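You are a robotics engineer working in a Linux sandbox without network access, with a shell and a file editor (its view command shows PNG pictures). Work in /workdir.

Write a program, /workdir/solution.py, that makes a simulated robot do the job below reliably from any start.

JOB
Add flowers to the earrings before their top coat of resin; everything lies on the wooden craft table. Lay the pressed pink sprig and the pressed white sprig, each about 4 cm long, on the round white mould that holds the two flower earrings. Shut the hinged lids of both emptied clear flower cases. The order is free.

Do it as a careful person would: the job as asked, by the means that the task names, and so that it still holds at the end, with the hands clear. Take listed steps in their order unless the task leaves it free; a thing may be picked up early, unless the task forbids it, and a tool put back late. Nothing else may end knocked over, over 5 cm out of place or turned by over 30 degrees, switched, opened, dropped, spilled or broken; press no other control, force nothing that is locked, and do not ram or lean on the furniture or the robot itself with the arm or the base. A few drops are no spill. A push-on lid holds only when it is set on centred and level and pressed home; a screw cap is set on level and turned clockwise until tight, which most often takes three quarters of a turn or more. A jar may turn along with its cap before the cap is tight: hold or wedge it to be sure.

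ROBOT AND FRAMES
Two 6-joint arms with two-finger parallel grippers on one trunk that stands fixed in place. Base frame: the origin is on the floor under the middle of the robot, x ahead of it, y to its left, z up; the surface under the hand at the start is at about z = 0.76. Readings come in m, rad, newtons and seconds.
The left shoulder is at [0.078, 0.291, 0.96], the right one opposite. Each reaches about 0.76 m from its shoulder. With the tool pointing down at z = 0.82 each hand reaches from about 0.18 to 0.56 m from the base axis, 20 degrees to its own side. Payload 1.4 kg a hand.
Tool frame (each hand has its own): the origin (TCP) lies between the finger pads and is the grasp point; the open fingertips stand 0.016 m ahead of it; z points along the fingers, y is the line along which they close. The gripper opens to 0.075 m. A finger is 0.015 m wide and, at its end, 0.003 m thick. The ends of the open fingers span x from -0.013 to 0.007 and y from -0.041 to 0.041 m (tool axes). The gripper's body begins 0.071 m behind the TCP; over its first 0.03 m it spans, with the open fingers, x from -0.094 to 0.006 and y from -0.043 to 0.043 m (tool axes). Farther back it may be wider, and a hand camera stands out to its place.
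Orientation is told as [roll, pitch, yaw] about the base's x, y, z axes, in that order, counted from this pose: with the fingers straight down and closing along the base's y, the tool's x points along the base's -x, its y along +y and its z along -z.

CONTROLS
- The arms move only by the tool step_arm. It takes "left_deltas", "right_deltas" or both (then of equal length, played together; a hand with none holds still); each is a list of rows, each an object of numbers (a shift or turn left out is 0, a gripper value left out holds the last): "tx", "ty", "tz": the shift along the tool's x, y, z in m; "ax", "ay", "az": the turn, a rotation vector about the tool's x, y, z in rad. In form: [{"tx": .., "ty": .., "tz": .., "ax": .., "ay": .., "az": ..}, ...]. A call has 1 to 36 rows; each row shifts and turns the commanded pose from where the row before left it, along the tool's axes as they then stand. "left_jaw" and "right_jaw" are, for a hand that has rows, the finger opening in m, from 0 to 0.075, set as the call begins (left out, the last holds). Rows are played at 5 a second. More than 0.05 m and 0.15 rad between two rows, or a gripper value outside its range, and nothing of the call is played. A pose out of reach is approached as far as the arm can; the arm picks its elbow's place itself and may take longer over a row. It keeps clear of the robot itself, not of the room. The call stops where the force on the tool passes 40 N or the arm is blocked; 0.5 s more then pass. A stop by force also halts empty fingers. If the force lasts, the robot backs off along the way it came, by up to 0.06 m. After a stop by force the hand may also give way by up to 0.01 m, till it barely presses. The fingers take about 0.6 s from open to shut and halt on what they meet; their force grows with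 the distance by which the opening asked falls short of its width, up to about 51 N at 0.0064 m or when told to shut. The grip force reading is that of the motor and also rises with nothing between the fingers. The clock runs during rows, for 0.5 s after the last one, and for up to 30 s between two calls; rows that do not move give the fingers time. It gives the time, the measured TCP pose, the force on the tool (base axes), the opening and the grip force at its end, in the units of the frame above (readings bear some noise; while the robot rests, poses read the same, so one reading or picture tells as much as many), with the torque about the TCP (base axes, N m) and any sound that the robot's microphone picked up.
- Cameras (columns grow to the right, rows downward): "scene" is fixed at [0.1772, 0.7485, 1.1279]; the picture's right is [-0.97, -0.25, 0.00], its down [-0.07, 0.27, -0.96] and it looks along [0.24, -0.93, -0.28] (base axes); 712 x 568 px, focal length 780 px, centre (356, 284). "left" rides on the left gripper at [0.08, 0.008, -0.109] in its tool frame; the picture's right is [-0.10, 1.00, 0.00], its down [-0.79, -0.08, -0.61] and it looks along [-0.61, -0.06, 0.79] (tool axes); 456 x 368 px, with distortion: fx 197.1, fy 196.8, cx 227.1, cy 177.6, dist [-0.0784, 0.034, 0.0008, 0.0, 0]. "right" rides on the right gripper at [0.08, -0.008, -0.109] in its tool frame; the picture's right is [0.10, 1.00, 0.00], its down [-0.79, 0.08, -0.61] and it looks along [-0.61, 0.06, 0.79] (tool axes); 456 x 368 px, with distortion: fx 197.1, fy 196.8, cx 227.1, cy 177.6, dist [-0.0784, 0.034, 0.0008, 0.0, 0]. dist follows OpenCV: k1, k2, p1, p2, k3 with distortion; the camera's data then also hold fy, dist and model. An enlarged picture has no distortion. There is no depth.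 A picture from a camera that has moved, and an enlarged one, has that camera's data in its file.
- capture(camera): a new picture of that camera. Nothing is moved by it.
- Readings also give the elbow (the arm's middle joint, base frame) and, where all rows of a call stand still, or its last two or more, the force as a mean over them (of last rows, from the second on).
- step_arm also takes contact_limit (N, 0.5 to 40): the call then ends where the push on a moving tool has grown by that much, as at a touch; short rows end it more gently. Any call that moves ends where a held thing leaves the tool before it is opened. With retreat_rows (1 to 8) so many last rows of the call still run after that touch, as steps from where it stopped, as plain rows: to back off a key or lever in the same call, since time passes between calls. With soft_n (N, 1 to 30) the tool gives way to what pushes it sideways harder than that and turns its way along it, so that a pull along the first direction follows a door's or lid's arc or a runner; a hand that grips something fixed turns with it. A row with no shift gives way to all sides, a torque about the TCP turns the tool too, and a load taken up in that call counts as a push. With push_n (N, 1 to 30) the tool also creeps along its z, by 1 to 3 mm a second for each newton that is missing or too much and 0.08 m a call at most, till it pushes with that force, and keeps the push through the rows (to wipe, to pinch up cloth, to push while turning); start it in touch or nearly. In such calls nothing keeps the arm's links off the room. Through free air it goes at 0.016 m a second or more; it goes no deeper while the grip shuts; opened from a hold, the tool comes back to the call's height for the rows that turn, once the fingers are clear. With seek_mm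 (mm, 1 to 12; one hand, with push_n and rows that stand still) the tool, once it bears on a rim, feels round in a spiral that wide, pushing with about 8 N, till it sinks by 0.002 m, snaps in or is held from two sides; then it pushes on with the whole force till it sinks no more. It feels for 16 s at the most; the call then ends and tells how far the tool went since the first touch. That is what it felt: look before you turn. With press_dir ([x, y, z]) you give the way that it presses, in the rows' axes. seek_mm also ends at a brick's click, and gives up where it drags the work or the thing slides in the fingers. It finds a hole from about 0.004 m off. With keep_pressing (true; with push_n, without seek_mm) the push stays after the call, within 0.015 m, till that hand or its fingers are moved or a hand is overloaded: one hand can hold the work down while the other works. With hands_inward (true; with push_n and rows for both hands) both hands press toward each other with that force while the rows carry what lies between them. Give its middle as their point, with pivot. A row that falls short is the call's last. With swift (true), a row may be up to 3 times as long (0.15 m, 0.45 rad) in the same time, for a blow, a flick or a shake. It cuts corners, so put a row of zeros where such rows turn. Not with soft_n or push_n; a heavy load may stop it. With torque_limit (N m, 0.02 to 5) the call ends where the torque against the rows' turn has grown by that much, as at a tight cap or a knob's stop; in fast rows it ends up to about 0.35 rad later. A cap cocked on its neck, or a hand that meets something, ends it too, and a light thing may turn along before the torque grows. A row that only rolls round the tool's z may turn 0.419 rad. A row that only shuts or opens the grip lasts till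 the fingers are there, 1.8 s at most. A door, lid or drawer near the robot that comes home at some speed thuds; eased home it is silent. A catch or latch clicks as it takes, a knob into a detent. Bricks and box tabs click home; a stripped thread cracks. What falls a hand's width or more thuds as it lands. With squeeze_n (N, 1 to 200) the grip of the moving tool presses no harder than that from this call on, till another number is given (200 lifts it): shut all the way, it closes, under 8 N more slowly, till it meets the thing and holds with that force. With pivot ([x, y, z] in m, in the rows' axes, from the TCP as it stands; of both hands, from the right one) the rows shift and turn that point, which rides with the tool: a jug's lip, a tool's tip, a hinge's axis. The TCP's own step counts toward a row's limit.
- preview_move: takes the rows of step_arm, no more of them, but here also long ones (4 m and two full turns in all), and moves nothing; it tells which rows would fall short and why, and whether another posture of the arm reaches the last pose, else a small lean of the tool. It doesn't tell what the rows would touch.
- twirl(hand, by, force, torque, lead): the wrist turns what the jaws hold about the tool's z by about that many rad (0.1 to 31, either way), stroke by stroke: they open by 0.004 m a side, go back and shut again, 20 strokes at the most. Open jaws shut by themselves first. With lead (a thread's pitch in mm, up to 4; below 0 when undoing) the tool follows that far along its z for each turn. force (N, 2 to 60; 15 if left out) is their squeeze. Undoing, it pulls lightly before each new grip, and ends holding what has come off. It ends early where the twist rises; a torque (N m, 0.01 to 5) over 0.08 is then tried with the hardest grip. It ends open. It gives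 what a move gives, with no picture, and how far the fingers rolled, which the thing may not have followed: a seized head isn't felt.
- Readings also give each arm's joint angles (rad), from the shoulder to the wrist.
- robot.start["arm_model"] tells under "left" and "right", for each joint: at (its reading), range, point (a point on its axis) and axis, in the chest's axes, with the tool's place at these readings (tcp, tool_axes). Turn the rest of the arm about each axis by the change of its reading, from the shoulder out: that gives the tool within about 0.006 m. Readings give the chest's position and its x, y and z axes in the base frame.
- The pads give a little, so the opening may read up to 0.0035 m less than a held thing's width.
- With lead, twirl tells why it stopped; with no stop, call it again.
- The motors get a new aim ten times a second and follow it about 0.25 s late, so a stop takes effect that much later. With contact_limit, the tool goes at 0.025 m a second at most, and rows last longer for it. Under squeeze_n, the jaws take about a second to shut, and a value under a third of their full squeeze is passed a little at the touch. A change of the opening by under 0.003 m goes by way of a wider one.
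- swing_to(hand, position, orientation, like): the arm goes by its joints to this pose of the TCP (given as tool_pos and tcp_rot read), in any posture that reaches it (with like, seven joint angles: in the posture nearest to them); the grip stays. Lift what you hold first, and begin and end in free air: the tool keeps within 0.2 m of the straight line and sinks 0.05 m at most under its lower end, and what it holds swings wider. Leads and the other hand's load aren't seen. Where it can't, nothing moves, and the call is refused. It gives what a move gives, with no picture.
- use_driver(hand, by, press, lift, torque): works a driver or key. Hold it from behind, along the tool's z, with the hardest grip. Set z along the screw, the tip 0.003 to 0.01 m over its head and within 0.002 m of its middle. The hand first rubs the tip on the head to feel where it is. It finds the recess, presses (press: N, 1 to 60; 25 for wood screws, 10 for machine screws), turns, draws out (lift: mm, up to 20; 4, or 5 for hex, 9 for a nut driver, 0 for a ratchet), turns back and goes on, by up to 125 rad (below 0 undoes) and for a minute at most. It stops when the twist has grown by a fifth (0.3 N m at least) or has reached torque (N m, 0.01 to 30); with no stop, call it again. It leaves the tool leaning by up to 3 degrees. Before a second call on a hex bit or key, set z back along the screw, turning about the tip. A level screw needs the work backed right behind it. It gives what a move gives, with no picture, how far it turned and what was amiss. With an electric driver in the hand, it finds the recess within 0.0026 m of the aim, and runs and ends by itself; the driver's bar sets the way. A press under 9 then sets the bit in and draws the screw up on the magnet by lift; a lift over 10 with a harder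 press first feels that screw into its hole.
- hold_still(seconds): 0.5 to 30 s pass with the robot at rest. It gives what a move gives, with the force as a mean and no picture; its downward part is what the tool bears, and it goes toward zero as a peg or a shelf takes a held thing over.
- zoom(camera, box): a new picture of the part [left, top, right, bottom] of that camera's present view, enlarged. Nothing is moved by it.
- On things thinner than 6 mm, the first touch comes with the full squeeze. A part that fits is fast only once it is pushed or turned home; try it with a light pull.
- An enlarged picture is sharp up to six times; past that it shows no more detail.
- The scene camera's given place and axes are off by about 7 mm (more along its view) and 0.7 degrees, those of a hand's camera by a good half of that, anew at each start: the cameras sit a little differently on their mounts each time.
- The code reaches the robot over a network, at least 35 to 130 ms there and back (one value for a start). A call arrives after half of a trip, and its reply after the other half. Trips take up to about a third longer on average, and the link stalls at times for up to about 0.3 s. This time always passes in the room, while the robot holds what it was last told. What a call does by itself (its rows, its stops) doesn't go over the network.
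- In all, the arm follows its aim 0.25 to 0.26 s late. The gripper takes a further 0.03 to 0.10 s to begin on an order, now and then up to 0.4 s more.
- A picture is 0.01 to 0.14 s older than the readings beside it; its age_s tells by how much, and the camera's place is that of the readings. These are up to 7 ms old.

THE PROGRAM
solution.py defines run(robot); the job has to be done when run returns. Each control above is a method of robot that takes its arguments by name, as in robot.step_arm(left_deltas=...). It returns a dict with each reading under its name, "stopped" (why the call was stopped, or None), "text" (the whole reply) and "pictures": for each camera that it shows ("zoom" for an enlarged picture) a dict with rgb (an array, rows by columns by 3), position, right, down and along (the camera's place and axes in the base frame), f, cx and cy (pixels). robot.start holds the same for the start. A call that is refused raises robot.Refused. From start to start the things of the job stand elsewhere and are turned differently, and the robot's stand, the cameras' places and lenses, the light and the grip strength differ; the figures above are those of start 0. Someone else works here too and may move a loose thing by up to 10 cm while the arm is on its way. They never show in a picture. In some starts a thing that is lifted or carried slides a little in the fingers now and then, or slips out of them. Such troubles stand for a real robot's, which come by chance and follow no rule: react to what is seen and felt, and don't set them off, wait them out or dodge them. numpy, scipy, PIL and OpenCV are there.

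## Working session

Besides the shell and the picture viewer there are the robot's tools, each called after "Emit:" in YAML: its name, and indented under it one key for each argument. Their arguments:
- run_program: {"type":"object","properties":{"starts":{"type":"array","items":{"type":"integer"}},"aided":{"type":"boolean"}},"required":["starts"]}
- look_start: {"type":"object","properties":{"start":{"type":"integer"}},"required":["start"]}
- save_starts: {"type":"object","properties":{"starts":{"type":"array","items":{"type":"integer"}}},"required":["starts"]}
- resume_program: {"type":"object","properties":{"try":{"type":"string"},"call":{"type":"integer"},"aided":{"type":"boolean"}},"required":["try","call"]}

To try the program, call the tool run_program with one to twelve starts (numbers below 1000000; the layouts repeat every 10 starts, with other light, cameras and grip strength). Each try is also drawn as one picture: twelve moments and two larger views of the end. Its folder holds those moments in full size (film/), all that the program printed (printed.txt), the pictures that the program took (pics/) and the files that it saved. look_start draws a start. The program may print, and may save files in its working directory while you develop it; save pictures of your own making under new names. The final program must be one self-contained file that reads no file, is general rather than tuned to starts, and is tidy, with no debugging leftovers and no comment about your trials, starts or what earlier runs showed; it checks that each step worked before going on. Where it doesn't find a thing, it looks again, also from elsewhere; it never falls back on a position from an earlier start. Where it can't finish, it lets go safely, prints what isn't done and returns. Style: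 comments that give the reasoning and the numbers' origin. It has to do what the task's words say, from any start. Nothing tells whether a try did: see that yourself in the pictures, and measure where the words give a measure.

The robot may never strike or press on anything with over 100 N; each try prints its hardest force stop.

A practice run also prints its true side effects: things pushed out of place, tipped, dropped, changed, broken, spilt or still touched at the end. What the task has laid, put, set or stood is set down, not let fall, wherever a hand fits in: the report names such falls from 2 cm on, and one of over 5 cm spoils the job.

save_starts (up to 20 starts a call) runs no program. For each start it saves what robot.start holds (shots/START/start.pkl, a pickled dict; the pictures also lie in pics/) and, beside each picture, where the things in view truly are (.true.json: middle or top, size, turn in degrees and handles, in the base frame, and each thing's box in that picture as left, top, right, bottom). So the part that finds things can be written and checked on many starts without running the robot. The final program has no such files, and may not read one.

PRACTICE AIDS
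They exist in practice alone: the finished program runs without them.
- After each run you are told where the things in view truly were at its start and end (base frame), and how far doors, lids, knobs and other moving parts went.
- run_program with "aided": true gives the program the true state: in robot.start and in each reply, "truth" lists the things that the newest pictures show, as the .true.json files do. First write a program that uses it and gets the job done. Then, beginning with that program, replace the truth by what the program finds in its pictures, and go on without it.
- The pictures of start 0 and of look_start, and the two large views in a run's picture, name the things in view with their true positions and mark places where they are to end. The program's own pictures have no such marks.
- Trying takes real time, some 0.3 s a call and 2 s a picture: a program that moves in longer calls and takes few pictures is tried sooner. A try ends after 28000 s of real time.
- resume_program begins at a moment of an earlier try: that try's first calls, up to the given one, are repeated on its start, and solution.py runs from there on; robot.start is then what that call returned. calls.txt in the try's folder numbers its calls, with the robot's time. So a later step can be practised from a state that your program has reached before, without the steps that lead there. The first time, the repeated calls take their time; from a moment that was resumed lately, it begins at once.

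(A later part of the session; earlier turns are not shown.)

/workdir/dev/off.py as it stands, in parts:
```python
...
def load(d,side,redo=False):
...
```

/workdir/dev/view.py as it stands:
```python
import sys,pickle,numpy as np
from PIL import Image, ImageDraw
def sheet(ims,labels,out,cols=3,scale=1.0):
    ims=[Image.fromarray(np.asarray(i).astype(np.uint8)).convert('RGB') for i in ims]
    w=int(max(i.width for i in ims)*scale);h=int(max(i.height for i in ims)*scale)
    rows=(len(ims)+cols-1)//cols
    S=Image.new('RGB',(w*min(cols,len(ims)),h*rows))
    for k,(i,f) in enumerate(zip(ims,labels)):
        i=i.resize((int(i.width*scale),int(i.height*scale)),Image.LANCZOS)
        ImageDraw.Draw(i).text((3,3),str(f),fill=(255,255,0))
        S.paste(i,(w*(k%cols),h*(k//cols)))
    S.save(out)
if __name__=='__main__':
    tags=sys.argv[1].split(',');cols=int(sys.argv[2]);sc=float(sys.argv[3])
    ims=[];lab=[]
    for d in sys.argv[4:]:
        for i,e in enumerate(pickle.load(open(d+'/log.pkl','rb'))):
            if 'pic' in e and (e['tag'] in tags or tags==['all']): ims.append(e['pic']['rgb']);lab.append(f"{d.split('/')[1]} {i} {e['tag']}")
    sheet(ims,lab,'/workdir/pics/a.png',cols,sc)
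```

Emit:
run_program:
  starts: [0]
  aided: true

```text
start 0: the program ran to its end; ended at 130 s after 144 calls; force stops 0; side effects: none; picture: runs/005_start0/film.png
truly, at the start (base frame, m): pressed sprig middle [0.289, -0.282, 0.761], turned -4.0 degrees; round silicone mould middle [0.5, -0.3, 0.765], turned -90.0 degrees; pressed sprig middle [0.441, -0.214, 0.761], turned 122.0 degrees; pink flower case lid middle [0.49, 0.105, 0.803], turned to 110.0 degrees (shut 0.0, open 125.0); white flower case lid middle [0.485, 0.205, 0.803], turned to 110.0 degrees (shut 0.0, open 125.0); tweezers middle [0.47, -0.078, 0.764], turned 7.0 degrees; tweezer leaf middle [0.461, -0.074, 0.764], turned to -0.0 degrees (shut 0.0, open 5.0); flower dish middle [0.455, -0.005, 0.767], turned -90.0 degrees; white flower case middle [0.445, 0.205, 0.767], turned -90.0 degrees; pink flower case middle [0.45, 0.105, 0.767], turned -90.0 degrees; agate palette middle [0.507, -0.219, 0.763], turned -90.0 degrees; flower earring middle [0.505, -0.282, 0.769], turned -90.0 degrees; teardrop mould middle [0.48, 0.31, 0.764], turned -90.0 degrees; flower earring middle [0.502, -0.318, 0.769], turned -90.0 degrees; nozzle collar middle [0.565, -0.301, 0.779], turned 48.0 degrees; silicone spatula middle [0.581, 0.317, 0.764], turned -20.0 degrees
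truly, at the end (base frame, m): pressed sprig middle [0.491, -0.313, 0.772], turned 2.0 degrees; round silicone mould middle [0.5, -0.3, 0.765], turned -90.0 degrees; pressed sprig middle [0.468, -0.263, 0.761], turned 31.0 degrees; pink flower case lid middle [0.44, 0.107, 0.775], turned to -0.0 degrees (shut 0.0, open 125.0); white flower case lid middle [0.439, 0.205, 0.775], turned to -0.0 degrees (shut 0.0, open 125.0); pink flower case middle [0.441, 0.107, 0.767], turned -90.0 degrees; dried floret middle [0.456, 0.011, 0.764], turned -90.0 degrees; white flower case middle [0.44, 0.205, 0.767], turned -90.0 degrees; dried floret middle [0.441, 0.001, 0.764], turned -90.0 degrees; dried floret middle [0.469, 0.001, 0.764], turned -90.0 degrees; flower dish middle [0.455, -0.005, 0.767], turned -90.0 degrees; dried floret middle [0.454, -0.007, 0.764], turned -90.0 degrees; dried floret middle [0.442, -0.014, 0.764], turned -90.0 degrees; dried floret middle [0.47, -0.015, 0.764], turned -90.0 degrees; dried floret middle [0.453, -0.021, 0.764], turned -90.0 degrees; tweezer leaf middle [0.461, -0.074, 0.764], turned to -0.0 degrees (shut 0.0, open 5.0)
truly, parts that move: pink flower case lid turns from 0 (shut) to 125 (open) degrees: 110 at the start, -0 to 110 on the way, -0 at the end; white flower case lid turns from 0 (shut) to 125 (open) degrees: 110 at the start, -0 to 110 on the way, -0 at the end; tweezer leaf turns from 0 (shut) to 5 (open) degrees: -0 at the start, -0 to -0 on the way, -0 at the end; thirty second key slides from 0 (shut) to 2 (open) mm: -0 at the start, -0 to -0 on the way, -0 at the end; sixty second key slides from 0 (shut) to 2 (open) mm: -0 at the start, -0 to -0 on the way, -0 at the end; two minute key slides from 0 (shut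) to 2 (open) mm: -0 at the start, -0 to -0 on the way, -0 at the end; lamp drawer slides from 0 (shut) to 125 (open) mm: 0 at the start, 0 to 0 on the way, 0 at the end; stop key slides from 0 (shut) to 2 (open) mm: -0 at the start, -0 to -0 on the way, -0 at the end
```

```bash
cd /workdir; grep -v "  pic\|mv survey" runs/005_start0/out.txt | sed 's/np.float64//g; s/  */ /g; s/mv run//' | cut -c1-190
```

```text
  l 1.6 tip [0.2905 0.2598 0.1841] lag [ 0.6 -0.2 -1. ] [-0. 0.3 0.3] F [1.4, -0.7, 0.8] w 0.0751 0.1 
calib 13 [-0.4 -0.3 -0.6 0.3 0.2 0.4 0.6 -0.7 -0.8 -0.4 1.5 0.2] [-0.5 -0.6 0.4 -0.1] 0.64 0.91
True
  r 20.9 tip [ 0.3146 -0.284 0.0792] lag [-0.3 -0.1 -0.8] [-0.3 0.4 -0.1] F [2.8, 1.1, 0.5] w 0.0401 0.1 
sprig pink [ 0.3144 -0.2851 0.761 ] 0.48 174 0.148
  r 22.0 tip [ 0.3161 -0.2858 0.0435] lag [ 1.5 -0.6 3.3] [-0.4 -0.6 0.3] F [0.6, 0.8, 1.8] w 0.0401 0.0 
sprig pink [ 0.3143 -0.2851 0.761 ] 0.531 174 0.187
  r 23.3 tip [ 0.316 -0.286 0.0128] lag [ 1.5 -0.8 2.7] [-0.3 -0.6 0.1] F [2.7, 1.1, 0.8] w 0.0401 0.0 
sprig pink [ 0.314 -0.285 0.761] 0.541 174 0.18
  r 24.4 tip [ 0.3168 -0.2853 0.0047] lag [ 2.6 -0.1 2.5] [-0.2 -0.6 0.1] F [-0.8, 1.3, 3.2] w 0.0401 0.1 
  r 25.2 tip [ 0.3157 -0.2849 0.0011] lag [1.6 0.3 3. ] [-0.2 -0.4 0.2] F [-1.3, -0.9, 2.1] w 0.0401 0.0 
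  r 26.0 tip [ 0.3164 -0.2856 -0.0002] lag [ 2.3 -0.4 4.7] [-0.3 -0.5 0.1] F [-0.5, 1.2, 4.3] w 0.0401 0.1 
  r 26.8 tip [ 0.3164 -0.2857 -0.0003] lag [ 2.3 -0.5 7.6] [-0.3 -0.5 0.1] F [-1.3, 1.0, 8.6] w 0.0401 0.1 
sprig pink [ 0.314 -0.285 0.761] 0.332 174 0.186
 scene 14 [('pressprig', [0.289, -0.282, 0.761], -4.0, 0)]
  r 31.2 tip [ 0.317 -0.2863 -0.0001] lag [ 3. -1.1 7.7] [-0.3 -0.4 0.2] F [-1.03, 0.32, 7.26] w 0.016 14.4 
 scene 16 [('pressprig', [0.289, -0.283, 0.761], -4.0, 0)]
  r 33.1 tip [ 0.31 -0.2864 0.0367] lag [-3.7 -1.2 -3.1] [-0.4 0.9 0.2] F [-0.4, -0.7, -2.2] w 0.016 14.0 
 scene 18 [('pressprig', [0.283, -0.283, 0.797], -4.0, 1)]
  r 35.3 tip [ 0.5173 -0.3153 0.047 ] lag [1.2 1.4 5.9] [-0. -0.6 -0.2] F [-6.0, 0.2, 0.8] w 0.0161 8.5 
  r 36.9 tip [ 0.5194 -0.3153 0.0215] lag [3.2 1.4 7.3] [-0. -0.7 -0.2] F [0.1, -0.2, 1.7] w 0.0161 8.8 
  r 37.9 tip [ 0.5189 -0.3158 0.015 ] lag [2.7 0.9 6.8] [-0. -0.6 -0.2] F [-0.7, 0.9, 1.3] w 0.0161 8.7 
  r 39.6 tip [ 0.5176 -0.3157 0.012 ] lag [1.4 1. 3.8] [-0.2 -0.5 -0.2] F [2.92, 0.18, 1.06] w 0.0263 0.1 
  r 41.2 tip [ 0.5127 -0.3148 0.0621] lag [-3.1 1.9 -8.7] [-0.1 1. -0.2] F [7.9, 0.4, -2.2] w 0.0263 0.0 
 scene 21 [('pressprig', [0.491, -0.313, 0.772], 2.0, 3)]
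  r 43.5 tip [ 0.445 -0.2053 0.0755] lag [-0.6 -1.4 -4.4] [-0. 0.7 -0. ] F [7.7, 1.6, -0.2] w 0.0402 0.1 
sprig white [ 0.4474 -0.2033 0.761 ] 0.216 299 0.138
  r 46.5 tip [ 0.4455 -0.2021 0.0371] lag [-1.6 1.2 -2.8] [-0.1 0.8 0.4] F [8.6, 1.3, -1.4] w 0.0402 0.1 
sprig white [ 0.4479 -0.2046 0.761 ] 0.211 299 0.134
  r 47.8 tip [ 0.4497 -0.2031 0.0161] lag [1.7 1.4 5.9] [-0. -0.5 0.3] F [-1.1, 0.0, 0.8] w 0.0402 0.1 
sprig white [ 0.4473 -0.205 0.761 ] 0.194 302 0.148
  r 49.1 tip [ 0.4491 -0.2031 0.0079] lag [1.6 1.9 5.8] [ 0. -0.6 0.2] F [0.0, 0.8, 3.0] w 0.0402 0.1 
  r 49.9 tip [ 0.449 -0.2034 0.0041] lag [1.5 1.6 6. ] [-0. -0.5 0.2] F [0.3, 0.3, 1.4] w 0.0402 0.1 
  r 50.7 tip [ 0.449 -0.2034 0.0012] lag [1.5 1.6 6.1] [ 0. -0.6 0.2] F [1.1, -0.4, 2.1] w 0.0402 0.1 
  r 51.5 tip [ 0.4494 -0.2033 0.0003] lag [2. 1.7 8.2] [ 0. -0.6 0.2] F [-3.6, -0.1, 4.2] w 0.0402 0.6 
sprig white [ 0.4473 -0.2041 0.761 ] 0.197 300 0.12
 scene 26 [('pressprig', [0.441, -0.214, 0.761], 122.0, 0)]
  r 55.7 tip [ 0.4467 -0.2043 0.0003] lag [-0.6 0.8 8.3] [-0.1 -0.1 0.2] F [-0.01, 0.08, 3.68] w 0.0 33.2 
 scene 28 [('pressprig', [0.468, -0.263, 0.761], 31.0, 180)]
  r 57.5 tip [ 0.4426 -0.2051 0.0336] lag [-4.5 -0.1 -6.2] [-0.2 0.9 0.2] F [-1.6, 0.1, -3.9] w 0.0 32.6 
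 scene 30 [('pressprig', [0.468, -0.263, 0.761], 31.0, 180)]
  r 59.9 tip [ 0.5149 -0.2826 0.0461] lag [-1.3 2.1 4.9] [-0.2 -0.6 0. ] F [-9.5, 0.0, -0.4] w 0.0 32.4 
  r 61.5 tip [ 0.5177 -0.2834 0.0222] lag [1.4 1.3 8. ] [-0.2 -0.9 -0.1] F [0.3, 0.8, 1.4] w 0.0 32.9 
  r 62.5 tip [ 0.5179 -0.2835 0.0159] lag [1.6 1.2 7.7] [-0.2 -0.8 -0.1] F [-0.4, 0.3, 2.1] w 0.0 32.6 
  r 64.2 tip [ 0.5156 -0.2832 0.0132] lag [-0.5 1.5 5.1] [-0.2 -0.2 -0.1] F [-5.5, -0.02, 1.09] w 0.026 0.0 
  r 65.8 tip [ 0.5114 -0.2833 0.0634] lag [-4.4 1.4 -7.5] [-0.2 1.1 -0.1] F [0.3, 0.6, -2.0] w 0.026 0.1 
 scene 33 [('pressprig', [0.491, -0.313, 0.772], 2.0, 3), ('pressprig', [0.468, -0.263, 0.761], 31.0, 180)]
  r 68.4 tip [ 0.2931 -0.2993 0.1854] lag [2.9 0.8 0.2] [-0.2 -0.4 -0.2] F [3.3, -0.2, 1.0] w 0.026 0.1 
calib 15 [-0.5 0.3 -0.3 0.8 -0.1 0.7 1.5 -0.5 0. 1.2 0.8 -0.4] [-0.1 0.5 -0.3 -0.4] 0.43 0.52
True
  l 88.4 tip [0.4312 0.2106 0.1273] lag [ 1. 0.9 -2.8] [ 0.3 0.2 -0.1] F [6.4, -1.7, 1.3] w 0.0751 0.1 
case [0.4479 0.2108 0.76 ] [0.98 0.97 0.99 0.97 0.97 0.97 0.96 0.99] [(0.94, (0.4), 109), (0.5, (-179.6), 4)]
  l 91.6 tip [0.4776 0.2114 0.1154] lag [0.3 0.5 3.1] [-0.3 -0.4 0.4] F [-6.0, 2.1, -1.0] w 0.0751 0.0 
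  l 93.2 tip [0.4781 0.2102 0.0683] lag [ 0.8 -0.7 5.9] [-0.4 -0.5 0.3] F [-1.9, 0.9, 1.9] w 0.0751 0.0 
 scene 44 [('white lid', [0.485, 0.205, 0.803], 110.0, None), ('whitecase', [0.445, 0.205, 0.767], -90.0, 0)]
  l 94.7 tip [0.4475 0.2119 0.0599] lag [ 0.1 1.1 -4.4] [-0.1 0.7 -0.2] F [4.4, -1.3, -0.8] w 0.0751 0.1 
 scene 45 [('white lid', [0.477, 0.205, 0.805], 97.5, None), ('whitecase', [0.443, 0.205, 0.767], -90.0, 0)]
  l 95.8 tip [0.4346 0.212 0.061 ] lag [ 0.2 1.3 -3.8] [-0.1 0.7 -0.2] F [5.0, -1.9, 0.1] w 0.0751 0.1 
 scene 46 [('white lid', [0.469, 0.205, 0.805], 85.6, None), ('whitecase', [0.442, 0.205, 0.767], -90.0, 0)]
  l 97.1 tip [0.4171 0.2117 0.0565] lag [-0.5 1.2 -3.8] [-0.1 0.6 -0.2] F [4.1, -0.9, -1.0] w 0.0751 0.1 
 scene 47 [('white lid', [0.457, 0.205, 0.803], 64.3, None), ('whitecase', [0.441, 0.205, 0.767], -90.0, 0)]
  l 98.4 tip [0.4025 0.2114 0.0476] lag [-0.8 0.9 -2.8] [-0. 0.6 -0.2] F [4.0, -1.1, -0.8] w 0.0751 0.1 
 scene 48 [('white lid', [0.448, 0.205, 0.796], 43.4, None), ('whitecase', [0.44, 0.205, 0.767], -90.0, 0)]
  l 99.7 tip [0.3924 0.2115 0.0332] lag [-1.1 1.2 -2.9] [-0.1 0.6 -0.2] F [3.7, -1.0, 0.0] w 0.0751 0.0 
 scene 49 [('white lid', [0.441, 0.205, 0.787], 22.2, None), ('whitecase', [0.44, 0.205, 0.767], -90.0, 0)]
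  l 100.8 tip [0.3912 0.2107 0.0257] lag [1.5 0.5 2. ] [-0.4 -0.2 -0.1] F [-2.1, 1.5, 1.8] w 0.0751 0.0 
 scene 50 [('white lid', [0.44, 0.205, 0.782], 13.8, None), ('whitecase', [0.44, 0.205, 0.767], -90.0, 0)]
  l 101.8 tip [0.3919 0.2105 0.0215] lag [2.8 0.3 3.8] [-0.5 -0.5 -0.2] F [1.9, 0.6, 1.0] w 0.0751 0.0 
 scene 51 [('white lid', [0.44, 0.205, 0.78], 8.5, None), ('whitecase', [0.44, 0.205, 0.767], -90.0, 0)]
  l 102.8 tip [0.3905 0.2103 0.0165] lag [1.5 0.1 3.5] [-0.5 -0.5 -0.2] F [1.4, -0.6, 2.3] w 0.0751 0.1 
 scene 52 [('white lid', [0.439, 0.205, 0.776], 2.1, None), ('whitecase', [0.44, 0.205, 0.767], -90.0, 0)]
  l 104.0 tip [0.3913 0.21 0.0146] lag [ 2.2 -0.2 5.6] [-0.5 -0.5 -0.2] F [-0.2, 0.9, 3.3] w 0.0751 0.1 
 scene 53 [('white lid', [0.439, 0.205, 0.775], -0.0, None), ('whitecase', [0.44, 0.205, 0.767], -90.0, 0)]
  l 105.1 tip [0.3913 0.2101 0.0141] lag [ 2.1 -0.1 11. ] [-0.4 -0.7 -0.1] F [-0.8, 0.3, 5.4] w 0.075 0.1 
 scene 54 [('white lid', [0.439, 0.205, 0.775], -0.0, None), ('whitecase', [0.44, 0.205, 0.767], -90.0, 0)]
  l 106.6 tip [0.3858 0.2125 0.0996] lag [-2.9 2. -5.4] [ 0.4 0.8 -0.1] F [0.4, 0.4, -2.3] w 0.0751 0.0 
case [0.4407 0.2116 0.76 ] [0.93 0.55 0.98 0.92 0.99 1. 0.99 0.99] [(0.34, (-0.2), 69), (0.41, (179.8), 3)]
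  l 109.8 tip [0.4255 0.2099 0.1109] lag [-2.4 -0.8 0.8] [-0.3 0. -0.4] F [-5.3, 0.3, -0.9] w 0.0751 0.0 
case [0.4432 0.2123 0.76 ] [0.94 0.66 0.94 0.97 0.98 0.97 0.97 0.99] [(0.31, (0.3), 55), (0.34, (-179.7), 2)]
 scene 57 [('white lid', [0.439, 0.205, 0.775], -0.0, None), ('whitecase', [0.44, 0.205, 0.767], -90.0, 0)]
  l 111.5 tip [0.4345 0.1103 0.1324] lag [-0.7 0.5 2.3] [-0.4 -0.1 -0.4] F [-6.8, 4.2, -2.5] w 0.0751 0.0 
case [0.4541 0.1105 0.76 ] [0.96 0.97 0.98 0.98 0.95 0.97 0.95 0.99] [(0.93, (0.4), 109), (0.49, (-179.6), 4)]
  l 113.0 tip [0.5212 0.1095 0.1161] lag [-1.3 -1.4 3.7] [-0.3 -0.2 0.1] F [-10.6, 3.2, -1.4] w 0.0304 0.0 
  l 114.6 tip [0.5189 0.1106 0.0558] lag [-3.2 -0.5 -6.5] [0.2 1. 0. ] F [9.5, -4.0, 0.4] w 0.0304 0.1 
 scene 59 [('pink lid', [0.49, 0.105, 0.803], 110.0, None), ('pink case', [0.45, 0.105, 0.767], -90.0, 0)]
  l 116.1 tip [0.4917 0.1128 0.0584] lag [-0.8 2. -5.8] [ 0. 0.8 -0.1] F [8.1, -3.2, -0.7] w 0.0304 0.0 
 scene 60 [('pink lid', [0.477, 0.107, 0.805], 92.7, None), ('pink case', [0.445, 0.107, 0.767], -90.0, 0)]
  l 117.2 tip [0.4785 0.113 0.06 ] lag [-1.1 2.2 -4.8] [-0.1 0.8 -0.1] F [12.2, -3.4, 0.2] w 0.0304 0.1 
 scene 61 [('pink lid', [0.468, 0.107, 0.805], 81.3, None), ('pink case', [0.443, 0.107, 0.767], -91.0, 0)]
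  l 118.5 tip [0.4622 0.1127 0.0552] lag [-0.6 2.1 -5.1] [-0.1 0.8 -0.1] F [6.2, -3.2, -0.2] w 0.0304 0.1 
 scene 62 [('pink lid', [0.458, 0.107, 0.802], 61.0, None), ('pink case', [0.443, 0.107, 0.767], -90.0, 0)]
  l 119.8 tip [0.4479 0.112 0.0455] lag [-0.6 1.5 -4.9] [-0.1 0.8 -0.1] F [3.4, -1.2, -0.7] w 0.0304 0.1 
 scene 63 [('pink lid', [0.448, 0.107, 0.795], 39.6, None), ('pink case', [0.442, 0.107, 0.767], -90.0, 0)]
  l 121.1 tip [0.4374 0.1119 0.0319] lag [-1.2 1.5 -4.3] [-0.2 0.7 -0.1] F [5.5, -2.0, -0.8] w 0.0304 0.1 
 scene 64 [('pink lid', [0.442, 0.107, 0.785], 18.5, None), ('pink case', [0.442, 0.107, 0.767], -90.0, 0)]
  l 122.2 tip [0.4335 0.1122 0.0218] lag [-1.2 1.9 -1.9] [-0.4 0.6 -0.1] F [3.3, -1.6, -0.7] w 0.0304 0.1 
 scene 65 [('pink lid', [0.441, 0.107, 0.778], 6.0, None), ('pink case', [0.442, 0.107, 0.767], -90.0, 0)]
  l 123.1 tip [0.4342 0.1115 0.0186] lag [0. 1.2 0.9] [-0.3 0. -0.1] F [-2.7, 1.4, 0.0] w 0.0304 0.1 
 scene 66 [('pink lid', [0.441, 0.107, 0.777], 2.7, None), ('pink case', [0.442, 0.107, 0.767], -90.0, 0)]
  l 124.2 tip [0.4356 0.111 0.0185] lag [1.4 0.7 5.4] [-0.4 -0.2 -0.2] F [-0.1, 0.9, 1.9] w 0.0304 0.1 
 scene 67 [('pink lid', [0.441, 0.107, 0.777], 2.7, None), ('pink case', [0.442, 0.107, 0.767], -90.0, 0)]
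  l 125.3 tip [0.4365 0.1105 0.0162] lag [2.3 0.2 7.1] [-0.4 -0.5 -0.2] F [-0.3, 0.5, 2.2] w 0.0304 0.3 {'heard': 'thud'}
 scene 68 [('pink lid', [0.441, 0.107, 0.775], -0.0, None), ('pink case', [0.442, 0.107, 0.767], -90.0, 0)]
  l 126.5 tip [0.4366 0.1105 0.0155] lag [ 2.3 0.2 12.5] [-0.4 -0.5 -0.2] F [2.1, -0.3, 5.4] w 0.0304 0.7 
 scene 69 [('pink lid', [0.441, 0.107, 0.775], -0.0, None), ('pink case', [0.442, 0.107, 0.767], -90.0, 0)]
  l 128.0 tip [0.4314 0.112 0.0985] lag [-2.5 1.6 -6.5] [ 0.2 0.9 -0.2] F [-1.8, 3.0, -2.4] w 0.0304 0.0 
case [0.4455 0.1113 0.76 ] [0.92 0.66 0.83 0.96 0.97 0.79 0.98 0.99] [(0.34, (0.0), 2), (0.32, (-180.0), 2)]
  l 129.5 tip [0.4344 0.1108 0.1145] lag [-0. 0.2 4.4] [-0.2 -0.9 0.2] F [-5.1, 2.0, -0.5] w 0.0745 0.1 
case [0.4457 0.113 0.76 ] [0.93 0.62 0.84 0.97 0.98 0.97 0.98 0.99] [(0.26, (0.3), 56), (0.36, (-179.7), 2)]
 scene 72 [('pink lid', [0.44, 0.107, 0.775], -0.0, None), ('pink case', [0.441, 0.107, 0.767], -90.0, 0)]
```

```bash
cd /workdir; cat > dev/vi.py <<'E'
import sys,pickle
sys.path.insert(0,'dev')
from view import sheet
import cv2
ims=[];lab=[]
for a in sys.argv[3:]:
    if a.startswith('runs'): L=pickle.load(open(a+'/log.pkl','rb'));d=a;continue
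    r=[int(x) for x in a.split('-')]
    for i in range(r[0],r[-1]+1):
        ims.append(cv2.resize(L[i]['pic']['rgb'],(456,370),interpolation=cv2.INTER_AREA));lab.append(f"{d[5:]} {i} {L[i]['tag']}")
sheet(ims,lab,'pics/a.png',int(sys.argv[1]),float(sys.argv[2]))
E
python3 dev/vi.py 5 0.8 runs/005_start0 12-21 24-33
```

```text
(no output)
```

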